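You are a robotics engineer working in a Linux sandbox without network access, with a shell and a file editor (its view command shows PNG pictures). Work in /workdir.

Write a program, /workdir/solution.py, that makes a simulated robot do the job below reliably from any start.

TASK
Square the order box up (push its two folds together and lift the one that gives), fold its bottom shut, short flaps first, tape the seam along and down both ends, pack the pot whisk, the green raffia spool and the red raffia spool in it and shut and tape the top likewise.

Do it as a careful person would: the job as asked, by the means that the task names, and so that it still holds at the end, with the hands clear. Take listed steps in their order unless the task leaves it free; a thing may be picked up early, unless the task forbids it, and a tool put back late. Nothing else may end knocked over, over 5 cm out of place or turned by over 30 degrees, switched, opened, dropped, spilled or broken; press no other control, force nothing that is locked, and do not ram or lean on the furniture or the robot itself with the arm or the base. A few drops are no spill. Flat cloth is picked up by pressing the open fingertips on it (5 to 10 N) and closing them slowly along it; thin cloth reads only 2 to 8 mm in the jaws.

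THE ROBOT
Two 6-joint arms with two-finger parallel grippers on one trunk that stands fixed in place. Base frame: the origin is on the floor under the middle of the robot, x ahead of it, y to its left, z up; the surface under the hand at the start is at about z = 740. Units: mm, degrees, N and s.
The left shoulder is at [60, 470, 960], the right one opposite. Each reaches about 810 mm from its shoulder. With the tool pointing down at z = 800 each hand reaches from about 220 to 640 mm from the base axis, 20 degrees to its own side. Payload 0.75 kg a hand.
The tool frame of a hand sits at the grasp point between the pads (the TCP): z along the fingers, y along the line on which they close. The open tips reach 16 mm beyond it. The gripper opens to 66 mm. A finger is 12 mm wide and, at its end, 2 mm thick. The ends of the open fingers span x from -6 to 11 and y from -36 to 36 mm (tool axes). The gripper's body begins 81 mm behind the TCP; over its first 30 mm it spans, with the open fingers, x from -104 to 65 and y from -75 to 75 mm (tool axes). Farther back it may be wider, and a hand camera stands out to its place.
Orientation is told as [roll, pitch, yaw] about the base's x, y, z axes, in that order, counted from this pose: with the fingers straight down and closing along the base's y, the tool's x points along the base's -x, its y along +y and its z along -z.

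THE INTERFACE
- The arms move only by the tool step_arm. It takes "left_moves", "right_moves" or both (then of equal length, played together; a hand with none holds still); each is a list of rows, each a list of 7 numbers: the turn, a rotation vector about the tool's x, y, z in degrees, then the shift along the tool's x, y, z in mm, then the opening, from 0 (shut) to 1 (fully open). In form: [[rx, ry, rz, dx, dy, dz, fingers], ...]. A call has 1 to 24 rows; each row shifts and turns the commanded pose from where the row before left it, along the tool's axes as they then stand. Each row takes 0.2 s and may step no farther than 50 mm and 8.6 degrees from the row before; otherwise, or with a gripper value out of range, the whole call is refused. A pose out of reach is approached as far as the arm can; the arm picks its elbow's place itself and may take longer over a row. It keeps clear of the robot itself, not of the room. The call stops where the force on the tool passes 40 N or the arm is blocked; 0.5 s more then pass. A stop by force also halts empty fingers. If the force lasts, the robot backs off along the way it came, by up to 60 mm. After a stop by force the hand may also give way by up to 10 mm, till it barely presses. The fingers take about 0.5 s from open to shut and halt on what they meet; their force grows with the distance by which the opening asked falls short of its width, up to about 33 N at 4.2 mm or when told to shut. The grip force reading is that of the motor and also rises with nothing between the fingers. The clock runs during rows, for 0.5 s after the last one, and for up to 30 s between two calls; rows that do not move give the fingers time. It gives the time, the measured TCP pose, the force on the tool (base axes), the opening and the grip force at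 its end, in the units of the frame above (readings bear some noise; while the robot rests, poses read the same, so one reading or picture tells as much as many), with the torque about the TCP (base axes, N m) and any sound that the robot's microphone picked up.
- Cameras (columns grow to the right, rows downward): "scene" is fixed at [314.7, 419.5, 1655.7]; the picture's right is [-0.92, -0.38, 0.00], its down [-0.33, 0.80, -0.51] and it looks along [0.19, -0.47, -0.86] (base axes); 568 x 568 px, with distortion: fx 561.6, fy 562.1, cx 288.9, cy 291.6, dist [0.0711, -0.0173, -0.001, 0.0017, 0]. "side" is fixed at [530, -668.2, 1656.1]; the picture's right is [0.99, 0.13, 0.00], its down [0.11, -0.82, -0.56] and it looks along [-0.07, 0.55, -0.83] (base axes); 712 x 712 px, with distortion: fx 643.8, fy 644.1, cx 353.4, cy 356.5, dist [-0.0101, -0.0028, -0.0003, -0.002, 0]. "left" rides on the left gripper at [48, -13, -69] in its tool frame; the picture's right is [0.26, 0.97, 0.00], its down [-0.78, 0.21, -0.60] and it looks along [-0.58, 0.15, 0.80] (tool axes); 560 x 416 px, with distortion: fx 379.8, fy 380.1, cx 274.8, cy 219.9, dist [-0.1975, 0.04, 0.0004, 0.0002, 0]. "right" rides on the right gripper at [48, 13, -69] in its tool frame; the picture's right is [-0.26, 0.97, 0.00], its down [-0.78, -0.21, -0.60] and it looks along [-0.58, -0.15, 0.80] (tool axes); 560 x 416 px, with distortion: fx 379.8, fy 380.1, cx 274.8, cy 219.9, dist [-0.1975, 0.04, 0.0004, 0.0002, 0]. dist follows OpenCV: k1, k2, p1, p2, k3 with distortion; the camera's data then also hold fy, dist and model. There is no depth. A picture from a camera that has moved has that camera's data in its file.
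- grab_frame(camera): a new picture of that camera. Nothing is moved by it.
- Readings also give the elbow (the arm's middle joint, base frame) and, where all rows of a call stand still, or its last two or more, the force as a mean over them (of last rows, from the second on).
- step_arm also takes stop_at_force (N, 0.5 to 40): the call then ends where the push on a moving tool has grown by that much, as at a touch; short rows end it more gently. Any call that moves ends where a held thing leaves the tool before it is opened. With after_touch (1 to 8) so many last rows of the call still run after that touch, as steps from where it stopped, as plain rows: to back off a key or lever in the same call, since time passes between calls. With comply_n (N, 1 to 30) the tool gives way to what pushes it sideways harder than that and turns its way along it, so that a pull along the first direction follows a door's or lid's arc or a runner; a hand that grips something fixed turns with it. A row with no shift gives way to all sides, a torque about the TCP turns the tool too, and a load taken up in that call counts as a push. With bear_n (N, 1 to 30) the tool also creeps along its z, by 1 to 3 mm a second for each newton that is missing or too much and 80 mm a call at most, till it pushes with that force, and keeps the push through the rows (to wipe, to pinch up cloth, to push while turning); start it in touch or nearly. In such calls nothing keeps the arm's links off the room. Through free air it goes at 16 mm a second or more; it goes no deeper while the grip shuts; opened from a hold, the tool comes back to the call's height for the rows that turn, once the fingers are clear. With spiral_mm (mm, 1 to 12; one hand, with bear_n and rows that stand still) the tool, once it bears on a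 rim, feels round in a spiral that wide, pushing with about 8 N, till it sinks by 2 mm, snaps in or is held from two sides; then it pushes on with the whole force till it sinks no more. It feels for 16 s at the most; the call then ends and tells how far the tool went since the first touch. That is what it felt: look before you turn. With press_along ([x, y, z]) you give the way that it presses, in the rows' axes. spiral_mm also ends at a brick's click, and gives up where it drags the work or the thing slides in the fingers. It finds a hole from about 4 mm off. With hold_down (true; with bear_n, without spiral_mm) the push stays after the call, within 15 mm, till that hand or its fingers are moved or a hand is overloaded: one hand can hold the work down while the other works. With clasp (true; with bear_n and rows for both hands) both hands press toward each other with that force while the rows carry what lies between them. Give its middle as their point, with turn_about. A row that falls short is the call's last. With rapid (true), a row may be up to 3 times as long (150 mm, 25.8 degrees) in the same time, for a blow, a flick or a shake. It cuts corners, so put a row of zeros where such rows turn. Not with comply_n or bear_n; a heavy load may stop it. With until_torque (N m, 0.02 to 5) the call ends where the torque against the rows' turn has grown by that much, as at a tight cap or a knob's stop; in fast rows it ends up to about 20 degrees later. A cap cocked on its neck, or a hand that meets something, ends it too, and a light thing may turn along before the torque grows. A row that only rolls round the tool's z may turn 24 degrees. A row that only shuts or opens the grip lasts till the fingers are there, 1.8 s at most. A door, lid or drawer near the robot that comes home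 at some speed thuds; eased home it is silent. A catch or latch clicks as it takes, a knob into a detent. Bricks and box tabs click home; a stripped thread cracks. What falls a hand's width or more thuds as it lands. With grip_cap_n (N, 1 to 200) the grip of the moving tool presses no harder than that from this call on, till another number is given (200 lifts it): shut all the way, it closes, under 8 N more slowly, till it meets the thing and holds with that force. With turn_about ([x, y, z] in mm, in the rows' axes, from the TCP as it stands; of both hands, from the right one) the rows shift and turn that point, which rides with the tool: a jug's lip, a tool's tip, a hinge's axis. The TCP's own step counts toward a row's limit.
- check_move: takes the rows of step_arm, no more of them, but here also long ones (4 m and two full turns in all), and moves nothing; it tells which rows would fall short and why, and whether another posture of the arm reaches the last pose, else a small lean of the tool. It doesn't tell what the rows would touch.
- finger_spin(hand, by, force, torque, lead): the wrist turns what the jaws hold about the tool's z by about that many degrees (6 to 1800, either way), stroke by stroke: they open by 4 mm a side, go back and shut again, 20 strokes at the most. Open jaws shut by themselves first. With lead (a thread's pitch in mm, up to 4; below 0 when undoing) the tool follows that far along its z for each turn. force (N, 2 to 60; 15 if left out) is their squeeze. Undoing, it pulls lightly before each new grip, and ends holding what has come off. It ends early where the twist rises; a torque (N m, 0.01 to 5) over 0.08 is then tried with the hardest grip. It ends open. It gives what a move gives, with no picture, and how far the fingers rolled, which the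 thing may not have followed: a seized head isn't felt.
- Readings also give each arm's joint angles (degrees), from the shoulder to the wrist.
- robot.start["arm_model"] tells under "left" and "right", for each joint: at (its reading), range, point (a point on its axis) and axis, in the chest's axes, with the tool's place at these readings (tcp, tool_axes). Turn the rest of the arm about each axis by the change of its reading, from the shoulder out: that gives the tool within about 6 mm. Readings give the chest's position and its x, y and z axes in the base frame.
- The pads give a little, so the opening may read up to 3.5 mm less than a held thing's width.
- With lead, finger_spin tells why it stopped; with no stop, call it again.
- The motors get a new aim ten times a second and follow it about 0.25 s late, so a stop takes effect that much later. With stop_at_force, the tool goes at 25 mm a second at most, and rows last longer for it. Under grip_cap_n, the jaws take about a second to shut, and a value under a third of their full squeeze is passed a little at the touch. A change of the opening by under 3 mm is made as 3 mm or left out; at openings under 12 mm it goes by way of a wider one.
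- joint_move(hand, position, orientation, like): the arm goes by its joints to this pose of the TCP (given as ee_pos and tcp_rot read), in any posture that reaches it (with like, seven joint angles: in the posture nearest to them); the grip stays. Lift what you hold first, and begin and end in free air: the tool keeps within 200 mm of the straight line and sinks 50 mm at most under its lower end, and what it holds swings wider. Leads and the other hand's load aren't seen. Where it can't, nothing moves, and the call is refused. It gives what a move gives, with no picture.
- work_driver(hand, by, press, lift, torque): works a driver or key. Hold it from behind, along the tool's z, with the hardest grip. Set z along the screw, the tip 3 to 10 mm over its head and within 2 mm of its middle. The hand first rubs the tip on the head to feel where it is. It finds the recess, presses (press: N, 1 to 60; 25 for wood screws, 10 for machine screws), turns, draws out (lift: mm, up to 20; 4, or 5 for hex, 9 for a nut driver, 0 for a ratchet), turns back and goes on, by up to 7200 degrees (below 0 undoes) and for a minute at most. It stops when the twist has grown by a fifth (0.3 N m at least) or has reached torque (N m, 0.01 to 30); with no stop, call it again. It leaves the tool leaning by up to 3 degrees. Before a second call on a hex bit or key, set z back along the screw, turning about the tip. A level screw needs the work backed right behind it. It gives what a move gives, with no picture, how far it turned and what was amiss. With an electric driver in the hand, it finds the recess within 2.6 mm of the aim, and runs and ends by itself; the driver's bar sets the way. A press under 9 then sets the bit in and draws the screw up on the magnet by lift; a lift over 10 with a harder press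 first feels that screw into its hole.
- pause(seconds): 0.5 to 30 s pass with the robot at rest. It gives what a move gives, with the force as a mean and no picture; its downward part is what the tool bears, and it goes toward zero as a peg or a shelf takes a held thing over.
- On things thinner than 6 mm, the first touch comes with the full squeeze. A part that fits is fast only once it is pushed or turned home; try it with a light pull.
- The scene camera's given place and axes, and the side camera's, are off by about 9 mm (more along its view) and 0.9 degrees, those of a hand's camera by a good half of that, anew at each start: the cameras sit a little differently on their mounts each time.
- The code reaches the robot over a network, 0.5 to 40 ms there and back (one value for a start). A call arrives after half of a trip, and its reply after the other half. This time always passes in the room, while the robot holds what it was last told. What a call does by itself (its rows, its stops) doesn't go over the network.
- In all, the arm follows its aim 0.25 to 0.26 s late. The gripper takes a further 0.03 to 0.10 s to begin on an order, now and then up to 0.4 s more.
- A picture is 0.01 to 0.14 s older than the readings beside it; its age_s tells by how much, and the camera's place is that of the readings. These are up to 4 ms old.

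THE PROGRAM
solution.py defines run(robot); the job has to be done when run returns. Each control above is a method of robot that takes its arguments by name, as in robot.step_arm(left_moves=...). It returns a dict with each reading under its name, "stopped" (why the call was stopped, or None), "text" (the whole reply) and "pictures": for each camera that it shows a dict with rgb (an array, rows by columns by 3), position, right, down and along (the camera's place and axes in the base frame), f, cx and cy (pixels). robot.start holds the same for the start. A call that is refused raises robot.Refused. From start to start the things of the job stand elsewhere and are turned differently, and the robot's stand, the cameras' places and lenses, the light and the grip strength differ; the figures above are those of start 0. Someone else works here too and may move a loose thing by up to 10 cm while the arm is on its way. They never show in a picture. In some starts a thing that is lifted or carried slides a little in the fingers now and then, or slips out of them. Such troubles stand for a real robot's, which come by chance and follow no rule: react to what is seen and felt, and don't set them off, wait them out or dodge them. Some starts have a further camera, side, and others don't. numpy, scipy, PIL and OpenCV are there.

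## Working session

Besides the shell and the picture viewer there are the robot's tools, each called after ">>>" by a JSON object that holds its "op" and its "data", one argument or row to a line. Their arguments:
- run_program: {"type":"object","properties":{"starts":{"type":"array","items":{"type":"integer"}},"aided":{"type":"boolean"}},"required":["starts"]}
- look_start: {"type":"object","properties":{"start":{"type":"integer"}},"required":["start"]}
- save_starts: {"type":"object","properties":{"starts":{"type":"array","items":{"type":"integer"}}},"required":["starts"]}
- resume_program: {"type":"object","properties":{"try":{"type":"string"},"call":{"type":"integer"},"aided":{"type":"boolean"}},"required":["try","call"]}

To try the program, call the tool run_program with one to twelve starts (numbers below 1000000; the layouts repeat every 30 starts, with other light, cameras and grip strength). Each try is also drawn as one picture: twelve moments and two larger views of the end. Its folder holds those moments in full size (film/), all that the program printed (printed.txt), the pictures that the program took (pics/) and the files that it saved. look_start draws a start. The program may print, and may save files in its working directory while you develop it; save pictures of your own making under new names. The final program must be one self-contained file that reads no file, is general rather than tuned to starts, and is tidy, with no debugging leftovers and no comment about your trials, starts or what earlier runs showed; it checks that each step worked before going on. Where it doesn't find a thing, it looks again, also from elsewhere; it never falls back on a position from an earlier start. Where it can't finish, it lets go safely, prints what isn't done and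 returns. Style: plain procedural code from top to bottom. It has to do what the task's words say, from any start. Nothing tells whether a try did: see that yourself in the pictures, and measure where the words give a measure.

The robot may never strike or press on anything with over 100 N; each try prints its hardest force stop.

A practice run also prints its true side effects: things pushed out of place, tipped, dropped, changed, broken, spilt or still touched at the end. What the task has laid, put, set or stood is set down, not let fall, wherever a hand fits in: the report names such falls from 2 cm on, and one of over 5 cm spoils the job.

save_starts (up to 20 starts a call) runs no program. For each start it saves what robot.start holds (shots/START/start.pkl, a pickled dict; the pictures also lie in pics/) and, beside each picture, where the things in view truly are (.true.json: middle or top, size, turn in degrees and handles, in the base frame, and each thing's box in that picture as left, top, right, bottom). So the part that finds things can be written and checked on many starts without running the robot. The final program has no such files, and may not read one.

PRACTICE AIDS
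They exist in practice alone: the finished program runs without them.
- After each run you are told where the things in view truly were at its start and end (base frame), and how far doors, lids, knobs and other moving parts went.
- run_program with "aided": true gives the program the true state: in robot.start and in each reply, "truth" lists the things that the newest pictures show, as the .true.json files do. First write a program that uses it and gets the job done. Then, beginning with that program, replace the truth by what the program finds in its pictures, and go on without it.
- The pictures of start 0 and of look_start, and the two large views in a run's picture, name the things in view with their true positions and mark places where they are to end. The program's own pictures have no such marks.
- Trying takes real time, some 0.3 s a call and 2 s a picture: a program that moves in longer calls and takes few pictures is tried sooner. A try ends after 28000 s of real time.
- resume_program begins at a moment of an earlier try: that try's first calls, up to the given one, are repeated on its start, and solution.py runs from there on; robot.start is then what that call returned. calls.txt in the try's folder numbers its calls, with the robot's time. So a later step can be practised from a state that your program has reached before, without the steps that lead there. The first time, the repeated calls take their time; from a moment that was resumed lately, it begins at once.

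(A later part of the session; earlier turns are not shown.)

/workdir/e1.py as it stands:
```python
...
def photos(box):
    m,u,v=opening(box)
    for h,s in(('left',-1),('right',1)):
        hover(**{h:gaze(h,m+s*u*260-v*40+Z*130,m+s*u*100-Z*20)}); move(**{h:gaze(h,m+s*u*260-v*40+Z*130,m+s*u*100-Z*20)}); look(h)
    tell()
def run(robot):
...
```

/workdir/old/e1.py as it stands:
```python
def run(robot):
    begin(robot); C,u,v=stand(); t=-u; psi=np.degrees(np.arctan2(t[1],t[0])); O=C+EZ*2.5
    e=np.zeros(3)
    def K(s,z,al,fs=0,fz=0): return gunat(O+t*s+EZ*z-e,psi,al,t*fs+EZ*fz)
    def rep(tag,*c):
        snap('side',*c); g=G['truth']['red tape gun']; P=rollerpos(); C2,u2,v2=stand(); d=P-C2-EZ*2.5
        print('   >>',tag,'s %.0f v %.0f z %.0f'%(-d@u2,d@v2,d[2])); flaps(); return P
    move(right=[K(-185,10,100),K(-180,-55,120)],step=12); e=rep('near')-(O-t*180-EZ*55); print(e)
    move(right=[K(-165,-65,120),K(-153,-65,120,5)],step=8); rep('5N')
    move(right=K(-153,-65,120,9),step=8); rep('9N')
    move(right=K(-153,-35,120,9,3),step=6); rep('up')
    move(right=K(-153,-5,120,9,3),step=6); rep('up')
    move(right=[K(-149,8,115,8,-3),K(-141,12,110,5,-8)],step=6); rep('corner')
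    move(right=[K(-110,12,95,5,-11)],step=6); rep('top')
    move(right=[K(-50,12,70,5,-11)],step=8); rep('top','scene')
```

```bash
cd /workdir; ls; wc -l core.py see.py steps.py dev.py e1.py
```

```text
L
Y
Z
__pycache__
c1.py
c10.py
c11.py
c12.py
c13.py
c2.py
c3.py
c4.py
c5.py
c6.py
c7.py
c8.py
c9.py
cal.pkl
calY.pkl
caldata.pkl
core.py
dat.py
dev.py
e1.py
e2.py
lib0.py
lib1.py
lib2.py
mk
o1.txt
off.py
old
pics
runs
s_flaps.py
s_long.py
s_short.py
see.py
shapes.py
sheet.py
shots
solution.py
start0
steps.py
t1.py
t2.py
t3.py
t4.py
t5.py
t6.py
t7.py
truths.py
v
  335 core.py
  311 see.py
  391 steps.py
  124 dev.py
    8 e1.py
 1169 total
```

```bash
cd /workdir; cat core.py dev.py e1.py mk L Y
```

```text
"""Squares up the order box, shuts and tapes its bottom, packs it, and shuts and tapes its top.

Units are mm, degrees and N. Places are in the robot's base frame.
"""
import re

import cv2
import numpy as np
from scipy import ndimage
from scipy.optimize import least_squares
from scipy.spatial.transform import Rotation
from scipy.stats import theilslopes

HANDS = ("left", "right")
X, Y, Z = np.eye(3)
ZERO = np.zeros(3)
TABLE, ALOFT = 740.0, 1065.0

# The arms: six joints each, from the shoulder to the wrist.
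SHOULDER = {"left": np.array([60.0, 470, 960]), "right": np.array([60.0, -470, 960])}
MIRROR = {"left": -1, "right": 1}
LOWEST = np.array([-173, -102, 4, -173, -103, -173])
HIGHEST = np.array([173, 69, 176, 173, 124, 173])
STIFFNESS = np.array([1.2, 5.5, 5.0, 1.2, 1.7, 1.2])  # N m per degree
FASTEST = np.array([9, 7, 7, 14, 12, 14])  # degrees a row
WRIST, REACH = 199.7, 588
TIP = np.array([4, 0, 15.5])
DOWN = np.diag([-1.0, 1, -1])

arm = {}    # per hand: the pose last commanded and what it was meant to achieve
state = {}  # the robot, its latest reply and what is known of the things
# How far each camera is shifted and turned on its mount, and how far each joint lies from its reading.
errors = {"left": np.zeros(12), "right": np.zeros(12), "scene": np.zeros(6)}


class Trouble(Exception):
    """A step could not be done."""


# ---------------------------------------------------------------- geometry

def vec(*parts):
    return np.array(parts, float)


def unit(v):
    return np.asarray(v, float) / np.linalg.norm(v)


def sin(degrees):
    return np.sin(np.radians(degrees))


def cos(degrees):
    return np.cos(np.radians(degrees))


def wrap(degrees, period=360):
    return (degrees + period / 2) % period - period / 2


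def heading(degrees):
    return vec(cos(degrees), sin(degrees), 0)


def bearing(v):
    return np.degrees(np.arctan2(v[1], v[0]))


def spin(v):
    """The rotation matrix of a rotation vector."""
    return cv2.Rodrigues(np.radians(v))[0]


def rotvec(R):
    return Rotation.from_matrix(R).as_rotvec(degrees=True)


def axes(z, x):
    """Axes with this z, and with x as near to the given one as can be."""
    z = unit(z)
    x = unit(x - z * (x @ z))
    return np.column_stack([x, np.cross(z, x), z])


def leaning(toward, degrees, x=None):
    """A tool that points down with its wrist leaning that way; its camera is on the side x."""
    return axes(-Z * cos(degrees) - toward * sin(degrees), toward if x is None else x)


def forward(hand, q):
    """The tool's place and axes at these joint angles."""
    side = MIRROR[hand]
    R = spin(Z * side * q[0]) @ spin(Y * q[1])
    p = SHOULDER[hand] + R @ vec(60, 0, 300)
    R = R @ spin(Y * q[2])
    p = p + R[:, 2] * 300
    R = R @ spin(Z * side * q[3]) @ spin(Y * q[4]) @ spin(Z * side * q[5])
    return p + R[:, 2] * WRIST, R


def stretch(hand, p, R):
    """The distance from the shoulder to the wrist; the arm is straight at 606."""
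    return np.linalg.norm(p - R[:, 2] * WRIST - SHOULDER[hand])


def eased(hand, point, R, at):
    """The pose with the tool's point `at` at `point`, leaning toward the shoulder if the reach needs that."""
    wrist, shoulder = -R @ (at + Z * WRIST), SHOULDER[hand] - point
    near, far = np.linalg.norm(wrist), np.linalg.norm(shoulder)
    if far > near + REACH:
        raise Trouble(f"{np.round(point)} is out of the {hand} hand's reach")
    if np.linalg.norm(wrist - shoulder) > REACH:
        angle = np.arccos(wrist @ shoulder / (near * far)) - np.arccos((near ** 2 + far ** 2 - REACH ** 2) / (2 * near * far))
        R = spin(unit(np.cross(wrist, shoulder)) * np.degrees(angle)) @ R
    return point - R @ at, R


def inverse(hand, p, R, near=None):
    """The joint angles for a pose, in the posture nearest to the given one or else with the wrist bent down."""
    w = p - R[:, 2] * WRIST - SHOULDER[hand]
    far, upper, side = np.linalg.norm(w), np.hypot(60, 300), MIRROR[hand]
    far = min(far, 604)
    slope = np.degrees(np.arctan2(np.hypot(w[0], w[1]), w[2]))
    lift = slope - np.degrees(np.arccos((upper ** 2 + far ** 2 - 9e4) / (2 * upper * far))) - 11.31
    fore = slope + np.degrees(np.arccos((9e4 + far ** 2 - upper ** 2) / (600 * far)))
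    M = (spin(Z * bearing(w)) @ spin(Y * fore)).T @ R
    roll, twist = bearing(M[:, 2]), bearing((-M[2, 0], M[2, 1]))
    bend = np.degrees(np.arccos(np.clip(M[2, 2], -1, 1)))
    both = [vec(side * bearing(w), lift, fore - lift, side * wrap(roll + flip), bend * cos(flip),
                side * wrap(twist + flip)) for flip in (0, 180)]
    if near is None:
        return both[int(abs(both[0][3]) > 140)]
    return min(both, key=lambda q: np.abs(q - near)[3:].sum())


def jacobian(hand, q):
    p, R = forward(hand, q)
    moved = [forward(hand, q + step) for step in np.eye(6) * 0.01]
    return np.array([np.r_[(p2 - p) / 1000, np.radians(rotvec(R2 @ R.T))] for p2, R2 in moved]).T / np.radians(0.01)


# ---------------------------------------------------------------- moving soft arms

def call(control, **arguments):
    reply = getattr(state["robot"], control)(**arguments)
    if "time_s" in reply:
        state["reply"] = reply
    state["heard"] += [line[6:].strip() for line in reply["text"].splitlines() if line.startswith("heard:")]
    return reply


def reading(hand):
    """The tool's place and axes, and the joint angles, as the motors tell them."""
    reply = state["reply"]
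    p, R = vec(*reply[hand + "_ee_pos"]), Rotation.from_euler("xyz", reply[hand + "_tcp_rot"], True).as_matrix() @ DOWN
    return p, R, inverse(hand, p, R, np.delete(reply[hand + "_joint angles"], 2))


def joints(hand):
    return reading(hand)[2] + errors[hand][6:]


def pose(hand):
    return forward(hand, joints(hand))


def fingertip(hand, at=TIP):
    p, R = pose(hand)
    return p + R @ at


def gap(hand):
    return state["reply"][hand + "_grip_width"]


def aim(point, R, push=ZERO, at=TIP, grip=None, loads=()):
    """A waypoint: the tool's point `at` is at `point` and pushes with `push`, while it also bears `loads`."""
    wrench = sum(np.r_[force, np.cross(R @ where / 1000, force)] for force, where in ((push, at), *loads))
    return {"point": point, "R": R, "at": at, "wrench": wrench, "grip": grip}


def aimed(hand, shift=ZERO, grip=None):
    """A waypoint, without any push, where the hand is now meant to be or that far from there."""
    p, R = forward(hand, arm[hand]["q"])
    return aim(p + R @ TIP + shift, R, grip=grip)


def above(way, height=ALOFT):
    """The waypoint without its push, and raised to that height."""
    return {**way, "point": vec(*way["point"][:2], max(height, way["point"][2])), "wrench": np.zeros(6)}


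def forget(hand):
    """Takes the measured pose for the commanded one, as the robot does after a stop."""
    arm[hand].update(sent=reading(hand)[:2], q=joints(hand), wrench=np.zeros(6), slip=np.zeros(6))


def command(hand, q, wrench, slip):
    """The pose to ask for, so that the joints reach q against their friction and a load."""
    p, R = forward(hand, q)
    out = np.hypot(*(p - R[:, 2] * WRIST - SHOULDER[hand])[:2]) / 1000
    lead = vec(0.08, 0.3 + 0.62 * out, 0.43, 0.18, 0.23, 0.16) * slip + vec(0, 0.35 - 1.3 * out, 0, 0, 0, 0)
    return forward(hand, q - errors[hand][6:] + lead + arm[hand]["trim"] + jacobian(hand, q).T @ wrench / STIFFNESS)


def leg(hand, start, ahead, count):
    """That many rows from one state of an arm straight to the first of the waypoints ahead."""
    goal = ahead[0]
    (p, R), at = forward(hand, start["q"]), goal["at"]
    p_end, R_end = eased(hand, goal["point"], goal["R"], at)
    swing, turn = inverse(hand, p_end, R_end) - start["q"], rotvec(R.T @ R_end)
    rows = [start]
    for part in np.arange(1, count + 1) / count:
        last, rough = rows[-1], start["q"] + swing * part
        turned = forward(hand, rough)[1] if np.abs(swing[3:]).max() > 80 else R @ spin(turn * part)
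        q = inverse(hand, *eased(hand, (p + R @ at) * (1 - part) + goal["point"] * part, turned, at), rough)
        q = np.clip(q, LOWEST + errors[hand][6:], HIGHEST + errors[hand][6:])
        wrench = start["wrench"] + (goal["wrench"] - start["wrench"]) * part
        slip = np.clip(last["slip"] + (q - last["q"]) * 4, -1, 1)
        grip = last["grip"] if goal["grip"] is None else goal["grip"]
        rows.append({"q": q, "wrench": wrench, "slip": slip, "grip": grip, "ahead": ahead,
                     "sent": command(hand, q, wrench, slip)})
    return rows[1:]


def steps(start, rows):
    """The rows as step_arm takes them."""
    out = []
    for before, row in zip([start] + rows, rows):
        (p, R), (p2, R2) = before["sent"], row["sent"]
        out.append([float(value) for value in (*rotvec(R.T @ R2), *(R.T @ (p2 - p)), row["grip"])])
    return out


def play(plan, **options):
    """Sends planned rows. Returns the row in which the robot stopped, if it did."""
    for first in range(0, len(next(iter(plan.values()))), 24):
        part = {hand: rows[first:first + 24] for hand, rows in plan.items()}
        reply = call("step_arm", **{hand + "_moves": steps(arm[hand], rows) for hand, rows in part.items()}, **options)
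        stop = re.search(r"stopped in row (\d+)", reply["text"])
        done = min(max(int(stop[1]), 1), 24) if stop else 24
        for hand, rows in part.items():
            arm[hand].update(rows[:done][-1])
        if reply["stopped"]:
            for hand in HANDS:
                forget(hand)
            return {hand: rows[:done][-1] for hand, rows in part.items()}
    return None


def route(ways, step, turn):
    """The rows that take the hands through their waypoints together."""
    plan = {hand: [arm[hand]] for hand in ways}
    for index in range(max(map(len, ways.values()))):
        count = 2
        for _ in range(8):
            legs = {hand: leg(hand, plan[hand][-1], way[min(index, len(way) - 1):], count) for hand, way in ways.items()}
            rows = np.array([steps(plan[hand][-1], legs[hand]) for hand in ways])
            turns, shifts = np.linalg.norm(rows[..., :3], axis=2), np.linalg.norm(rows[..., 3:6], axis=2)
            bends = np.abs(np.diff([[row["q"] for row in plan[hand][-1:] + legs[hand]] for hand in ways], axis=1))
            excess = max(turns.max() / 8.4, shifts.max() / 48, turns[:, -1].max() / turn, shifts[:, -1].max() / step,
                         (bends.max(axis=(0, 1)) / FASTEST).max())
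            if excess <= 1:
                break
            count = min(int(count * excess) + 1, 120)
        else:
            raise Trouble("no smooth way for the arm")
        for hand in ways:
            plan[hand] += legs[hand]
    return {hand: rows[1:] for hand, rows in plan.items()}


def move(step=30, turn=7, **ways):
    """Takes one hand or both through their waypoints, `step` mm and `turn` degrees a row at most.

    A stop relaxes both arms, so both then go on to their waypoints, more slowly."""
    ways = {hand: way if isinstance(way, list) else [way] for hand, way in ways.items()}
    for pace in (1, 0.5, 0.3):
        stopped = play(route(ways, step * pace, turn * pace))
        if not stopped:
            return
        ways = {hand: stopped.get(hand, arm[hand])["ahead"] for hand in HANDS}
    raise Trouble("an arm is blocked")


def both(pairs, **options):
    move(left=[pair[0] for pair in pairs], right=[pair[1] for pair in pairs], **options)


def rise(*hands):
    """Lifts the hands straight up, clear of everything."""
    move(**{hand: above(aimed(hand)) for hand in hands})


def hover(height=ALOFT, **ways):
    """Takes hands up and over to above their waypoints."""
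    move(**{hand: [above(aimed(hand), height), above(way, height)] for hand, way in ways.items()})


def fingers(grip_cap_n=None, **openings):
    """Sets the opening of one hand or both, in mm, and waits for the fingers."""
    play({hand: [{**arm[hand], "grip": min(width / 66, 1.0)}] for hand, width in openings.items()},
         **({"grip_cap_n": grip_cap_n} if grip_cap_n else {}))


def settle(*hands):
    """In free air, trims the command till the hands are read where they are meant to be."""
    for _ in range(3):
        plan = {}
        for hand in hands:
            own = arm[hand]
            miss = own["q"] - joints(hand)
            if np.linalg.norm(forward(hand, own["q"])[0] - pose(hand)[0]) > 2 and np.abs(miss).max() < 4:
                own["trim"] = np.clip(own["trim"] + np.clip(miss, -1.2, 1.2), -2.5, 2.5)
                slip = np.clip(own["slip"] + miss * 4, -1, 1)
                plan[hand] = [{"slip": slip, "grip": own["grip"], "sent": command(hand, own["q"], own["wrench"], slip)}]
        if not plan:
            return
        play(plan)


def wake(robot):
    """Gives each arm a known command, a little above where it stands."""
    state.update(robot=robot, reply=robot.start, heard=[], table={}, places={}, turned=False)
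    for hand in HANDS:
        p, R, _ = reading(hand)
        p = p + Z * 25
        call("joint_move", hand=hand, position=p.tolist(), like=state["reply"][hand + "_joint angles"],
             orientation=Rotation.from_matrix(R @ DOWN).as_euler("xyz", True).tolist())
        arm[hand] = {"grip": 1.0, "trim": np.zeros(6)}
        forget(hand)
        arm[hand].update(sent=(p, R), ahead=[aimed(hand)])


# ---- dev only
import os, pickle, glob, sys, time
np.set_printoptions(precision=0, suppress=True, linewidth=200, formatter={'float':lambda x:'%.0f'%x})
_log=open('log.txt','w') if 'runs' in os.getcwd() else None
_print=print
def print(*a):
    if _log: _log.write(' '.join(str(x) for x in a)+'\n'); _log.flush()
    else: _print(*a)
TR={}; D={'n':0}; TRACE={}; SPLIT=set()
_call=call
def note(r):
    for t in r.get('truth') or []: TR[t['name'].replace('order box ','')]=t
def callers():
    f=sys._getframe(2); out=[]
    while f and f.f_code.co_name not in('stages','run'): out.append((f.f_code.co_name,f.f_lineno)); f=f.f_back
    return [o for o in out if o[0] not in('call','play','move','both','hover','rise','<listcomp>','<dictcomp>','<lambda>','look','snap','tell','wrapped','<genexpr>')]
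def call(control,**kw):
    r=_call(control,**kw); D['n']+=1; note(r)
    odd=[l for l in r['text'].split('\n') if not any(l.startswith(k) for k in('time_s','left_','right_','chest')) and 'joints allow' not in l and 'stops so far' not in l and l.strip()]
    odd=[l for l in odd if l!='heard: rip' or not TRACE]
    if odd and control!='grab_frame': print('   #%d'%D['n'],'%s:%d'%(callers()+[('',0)])[0],' | '.join(odd).replace('(the readings are from after the stop)','').replace('the commanded pose is now the measured one','').replace('approached as far as the arm can','')[:150])
    if control=='grab_frame':
        os.makedirs('data',exist_ok=True); c=r['pictures'][kw['camera']]
        pickle.dump({'cam':c,'truth':dict(TR),'read':{h:reading(h) for h in HANDS},'errors':dict(errors),'tag':'/'.join(n for n,_ in callers()[:2]),'name':kw['camera'],'state':{k:v for k,v in state.items() if k not in('robot','reply')}},open('data/%03d_%s.pkl'%(D['n'],kw['camera']),'wb'))
    return r
def snap(*cams):
    return [call('grab_frame',camera=c)['pictures'][c] for c in cams if c in state['robot'].start['pictures'] or c!='side']
def mark(tag):
    r=state['reply']; os.makedirs('state',exist_ok=True); D['tag']=tag
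    pickle.dump({'key':r['right_ee_pos']+r['left_ee_pos'],'arm':arm,'D':D,'TR':TR,'errors':errors,'state':{k:v for k,v in state.items() if k not in('robot','reply')}},open('state/%.1f.pkl'%r['time_s'],'wb'))
    print('== MARK',tag,'call',D['n'],'t',r['time_s'])
def begin(robot):
    if robot.start['time_s']==0: note(robot.start); wake(robot); return None
    t=robot.start['time_s']; key=np.array(robot.start['right_ee_pos']+robot.start['left_ee_pos']); top=None; st=os.getcwd().split('start')[-1].split('_')[0]
    for f in sorted(glob.glob('/workdir/runs/*/state/*.pkl')):
        d=abs(float(os.path.basename(f)[:-4])-t)
        if d<12:
            s=pickle.load(open(f,'rb')); e=np.abs(np.array(s['key'])-key).max()+d/3
            if 'errors' in s and e<16 and (top is None or e<=top[0]): top=(e,f,s)
    if not top: print('NO STATE'); raise SystemExit
    s=top[2]; arm.update(s['arm']); errors.update(s['errors']); state.update(s['state'],robot=robot,reply=robot.start); D.update(s['D']); TR.update(s['TR']); note(robot.start)
    print('resumed',top[1][14:],D['tag'],'%.1f'%top[0]); return D['tag']
def errs(*hs):
    return ' | '.join('%s e%s F%s w%.0f q%s'%(h[0],pose(h)[0]-forward(h,arm[h]['q'])[0],np.array(state['reply'][h+'_force']),gap(h),joints(h)) for h in hs or HANDS)
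def tbox():
    b=TR['order box']; c=np.array(b['centre']); u=heading(b['yaw']); w=unit(np.array(TR['front bottom flap']['pivot'])-c); w=unit(w-u*(w@u)); n=np.cross(w,u); th=TR['left wall']['now']
    return c+75*(u*cos(th)+n*sin(th))+n*1.75,u,w,th
def truebox():
    if not all(k in TR for k in('order box','front bottom flap','left wall')): return ''
    f=lambda n:'%d'%TR[n]['now'] if n in TR else '?'; C,u,w,th=tbox()
    return 'T%s yaw %.0f wz %.0f th %.0f bot %s top %s'%(C,bearing(u),w[2]*100,th,*[' '.join(f(n+' %s flap'%e) for n in('left','right','front','back')) for e in('bottom','top')])
def tell(tag='',cams=('scene',)):
    snap(*cams); print('  #%d'%D['n'],tag,truebox())
from scipy.spatial import cKDTree
def _g(x,y,z): return np.array([[a,b,15.5-c] for a in np.linspace(*x,max(2,int((x[1]-x[0])/10))) for b in np.linspace(*y,max(2,int((y[1]-y[0])/10))) for c in np.linspace(*z,max(2,int((z[1]-z[0])/10)))])
def hand_points(h,q,grip):
    p,R=forward(h,q); w=33*grip
    P=[_g((-22,22),(-75,75),(97,118)),_g((45,65),(MIRROR[h]*13-12,MIRROR[h]*13+12),(85,115)),_g((-104,-55),(-31,31),(118,158)),_g((-35,35),(-30,30),(97,230))]
    P+=[np.array([[x,s*(w+y),15.5-t] for t in range(0,97,8) for x in(-1-min(t,54)*.3*0,10+min(t,54)*.22,-min(t,54)*.3) for y in(0,1.4+min(t,60)*.38)]) for s in(-1,1)]
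    wr=p-R[:,2]*WRIST; Rs=spin(Z*MIRROR[h]*q[0])@spin(Y*q[1]); el=SHOULDER[h]+Rs@vec(60,0,300)
    return np.vstack([p+np.vstack(P)@R.T]+[wr+(el-wr)*t+d*25 for t in np.linspace(0,1,20) for d in(X,-X,Y,-Y,Z,-Z)])
_play=play
def play(plan,**o):
    n=len(next(iter(plan.values()))); top=(1e3,0)
    for i in sorted({*range(0,n,3),n-1}):
        P=[hand_points(h,*[(plan[h][i] if h in plan else arm[h]).get(k,arm[h][k]) for k in('q','grip')]) for h in HANDS]
        d,j=cKDTree(P[0]).query(P[1],distance_upper_bound=60); k=d.argmin()
        if d[k]<top[0]: top=(d[k],i,P[1][k])
    if top[0]<22: print('   CLOSE %.0f row %d/%d'%(top[0],top[1],n),top[2],'%s:%d'%(callers()+[('',0)])[0])
    return _play(plan,**o)
def wrapped_move(_move=move):
    def wrapped(step=30,turn=7,**ways):
        c=callers(); ways={h:w if isinstance(w,list) else [w] for h,w in ways.items()}; n=max(map(len,ways.values()))
        if c and c[0][0] in SPLIT and n>1 and sys._getframe(1).f_code.co_name!='hover':
            for i in range(n): wrapped(step,turn,**{h:w[min(i,len(w)-1)] for h,w in ways.items()})
            return
        _move(step,turn,**ways)
        if c and c[0][0] in TRACE and not D.get('busy'):
            D['busy']=1; t=TRACE[c[0][0]]; print(' %s:%d'%c[0],errs(*ways)) if t is not gunrep else 0
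            if callable(t): t()
            elif t: tell('',t)
            D['busy']=0
    return wrapped
move=wrapped_move()
def logged(f,say):
    def wrapped(*a,**k):
        r=f(*a,**k); t=say(r,*a)
        if t: print('#%d'%D['n'],f.__name__,t)
        return r
    return wrapped
def _best(r,*a): D['score']=r[0]
best=logged(best,_best)
find_box=logged(find_box,lambda r,*a:'%s %.2f %s'%(r,D['score'],truebox()))
calibrate=logged(calibrate,lambda r,views,*a:'%s min %.2f %s L%s R%s'%(r,min(match([v],lying_box(*r)) for v in views[3:]),truebox()[:26],errors['left'][6:]*10,errors['right'][6:]*10))
def _miss(name,p):
    t=TR.get(name.replace('tape gun','red tape gun'))
    return '' if t is None or p is None else 'err %s'%(p[:2]-t['centre'][:2])
recognise=logged(recognise,lambda r,v,n:'%s %.2f %s %s'%(n[:5],r[0],r[1],_miss(n,r[1])) if r[0]<0.5 or D.get('all') or (n.replace('tape gun','red tape gun') in TR and np.abs(r[1][:2]-TR[n.replace('tape gun','red tape gun')]['centre'][:2]).max()>11) else '')
reach_for=logged(reach_for,lambda r,n:'%s %.2f %s %s'%(n[:5],D['score'],state['places'][n],_miss(n,state['places'][n])))
def stages(robot,table,stop=None):
    tag=begin(robot); names=[n for n,_ in table]
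    for n,f in table[names.index(tag)+1 if tag else 0:]:
        try: r=f(state.get('box'))
        except Trouble as e: print('TROUBLE',n,e); return
        except Exception:
            import traceback; print(traceback.format_exc()[-900:]); return
        if r is not None: state['box']=r
        mark(n)
        if n==stop: break
def truegun():
    g=TR.get('red tape gun')
    if not g: return None
    c=np.array(g['centre']); h=np.array(g['handles'][0]); p,R0=pose('right')
    def res(x):
        R=spin(x)
        return np.r_[(c+R@vec(-93.4,-17,0)-h),(np.degrees(np.arccos(R[2,2]))-g['tilt']),0.1*(R[:,1]+R0[:,1])*57,wrap(bearing(R[:,0])-g['yaw'])*np.hypot(R[0,0],R[1,0])]
    return c,spin(least_squares(res,rotvec(R0@spin(Y*-50)@np.diag([1.,-1,-1]))).x)
def gunrep(tag='',cams=('scene',)):
    TR.pop('red tape gun',0); snap(*cams); t=truegun(); heard=' '.join(sorted({h[:12]+'x%d'%state['heard'].count(h) for h in state['heard']}))
    if not t: print('  #%d'%D['n'],tag,'no gun',truebox(),heard); return None,50
    c,Rg=t; p,R0=pose('right'); C,u,w,th=tbox(); d=c+Rg@ROLLER-C-Z*63; rel=-rotvec(R0.T@Rg@np.diag([1.,-1,-1])); d=vec(d@u,d@np.cross(Z,u),d[2])
    wy=arm['right']['ahead'][-1]; B=spin(Z*bearing(u)); e=(fingertip('right',wy['at'])-wy['point'])@B; pl=(wy['point']-vec(*state['box'][:2],C[2]+63))@B
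    print('  #%d'%D['n'],tag,'plan',pl,'e',e,'true',d,'uns',d-pl-e,'rel',rel[1:],'c',vec(Rg[:,2]@u,Rg[2,2])*57,'w%.0f'%gap('right'),truebox()[1:].replace('wz 100 ','') if D.get('tb')!=truebox() else '',heard); D['tb']=truebox(); state['heard'].clear()
    return d,rel[1]
TRACE.update(take_gun=gunrep,tape=gunrep,return_gun=gunrep); SPLIT.update(['tape']); TRACE['touch']=gunrep
def photos(box):
    m,u,v=opening(box)
    for h,s in(('left',-1),('right',1)):
        hover(**{h:gaze(h,m+s*u*260-v*40+Z*130,m+s*u*100-Z*20)}); move(**{h:gaze(h,m+s*u*260-v*40+Z*130,m+s*u*100-Z*20)}); look(h)
    tell()
def run(robot):
    stages(robot,[('longs',0),('refit',lambda box:find_box(standing_box, *box[:4], 90, 90, 90, 90, free=["right"])),('gun',lambda b:take_gun()),('tape',tape),('photos',lambda b:tell())])
#!/bin/bash
cd /workdir; cat core.py "$@" > solution.py; python3 -m py_compile solution.py
#!/bin/bash
d=$(ls -d /workdir/runs/*/ | tail -1); echo $d; cut -c1-${1:-170} $d/log.txt
#!/usr/bin/env python3
# Y cols width run|- cam idx,idx|all x y z halfmm [cam ...]  crops about a 3D point (halfmm 0 = whole)
import sys,glob,cv2,numpy as np,os
from sheet import sheet
from lib0 import loadcam,project
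if os.path.exists('/workdir/v/a.png'): os.remove('/workdir/v/a.png')
r=sys.argv[3]; d=sorted(glob.glob('/workdir/runs/%s*/'%('' if r=='-' else r)))[-1]; ims=[]; a=sys.argv[4:]
while a:
    cam,idx,x,y,z,w=a[:6]; a=a[6:]; f=sorted(glob.glob(d+'pics/*_%s.png'%cam)); P=np.array([x,y,z],float); w=float(w)
    I=range(len(f)) if idx=='all' else range(*slice(*[int(k) if k else None for k in idx.split(':')]).indices(len(f))) if ':' in idx else [int(i) for i in idx.split(',')]
    for i in I:
        if i>=len(f): continue
        c=loadcam(f[i]); im=c['rgb'][...,::-1]
        if w:
            uv=project(c,P); s=w*c['f']/((P-c['position'])@c['along']); n=int(sys.argv[2])
            im=cv2.warpAffine(im,np.array([[2*s/n,0,uv[0]-s],[0,2*s/n,uv[1]-s]]),(n,n),flags=cv2.INTER_CUBIC|cv2.WARP_INVERSE_MAP)
        im=np.ascontiguousarray(im); cv2.putText(im,os.path.basename(f[i])[:-4],(3,14),0,.5,(0,255,255),1); ims.append(im)
sheet(ims,'/workdir/v/a.png',int(sys.argv[1]),int(sys.argv[2]))
```

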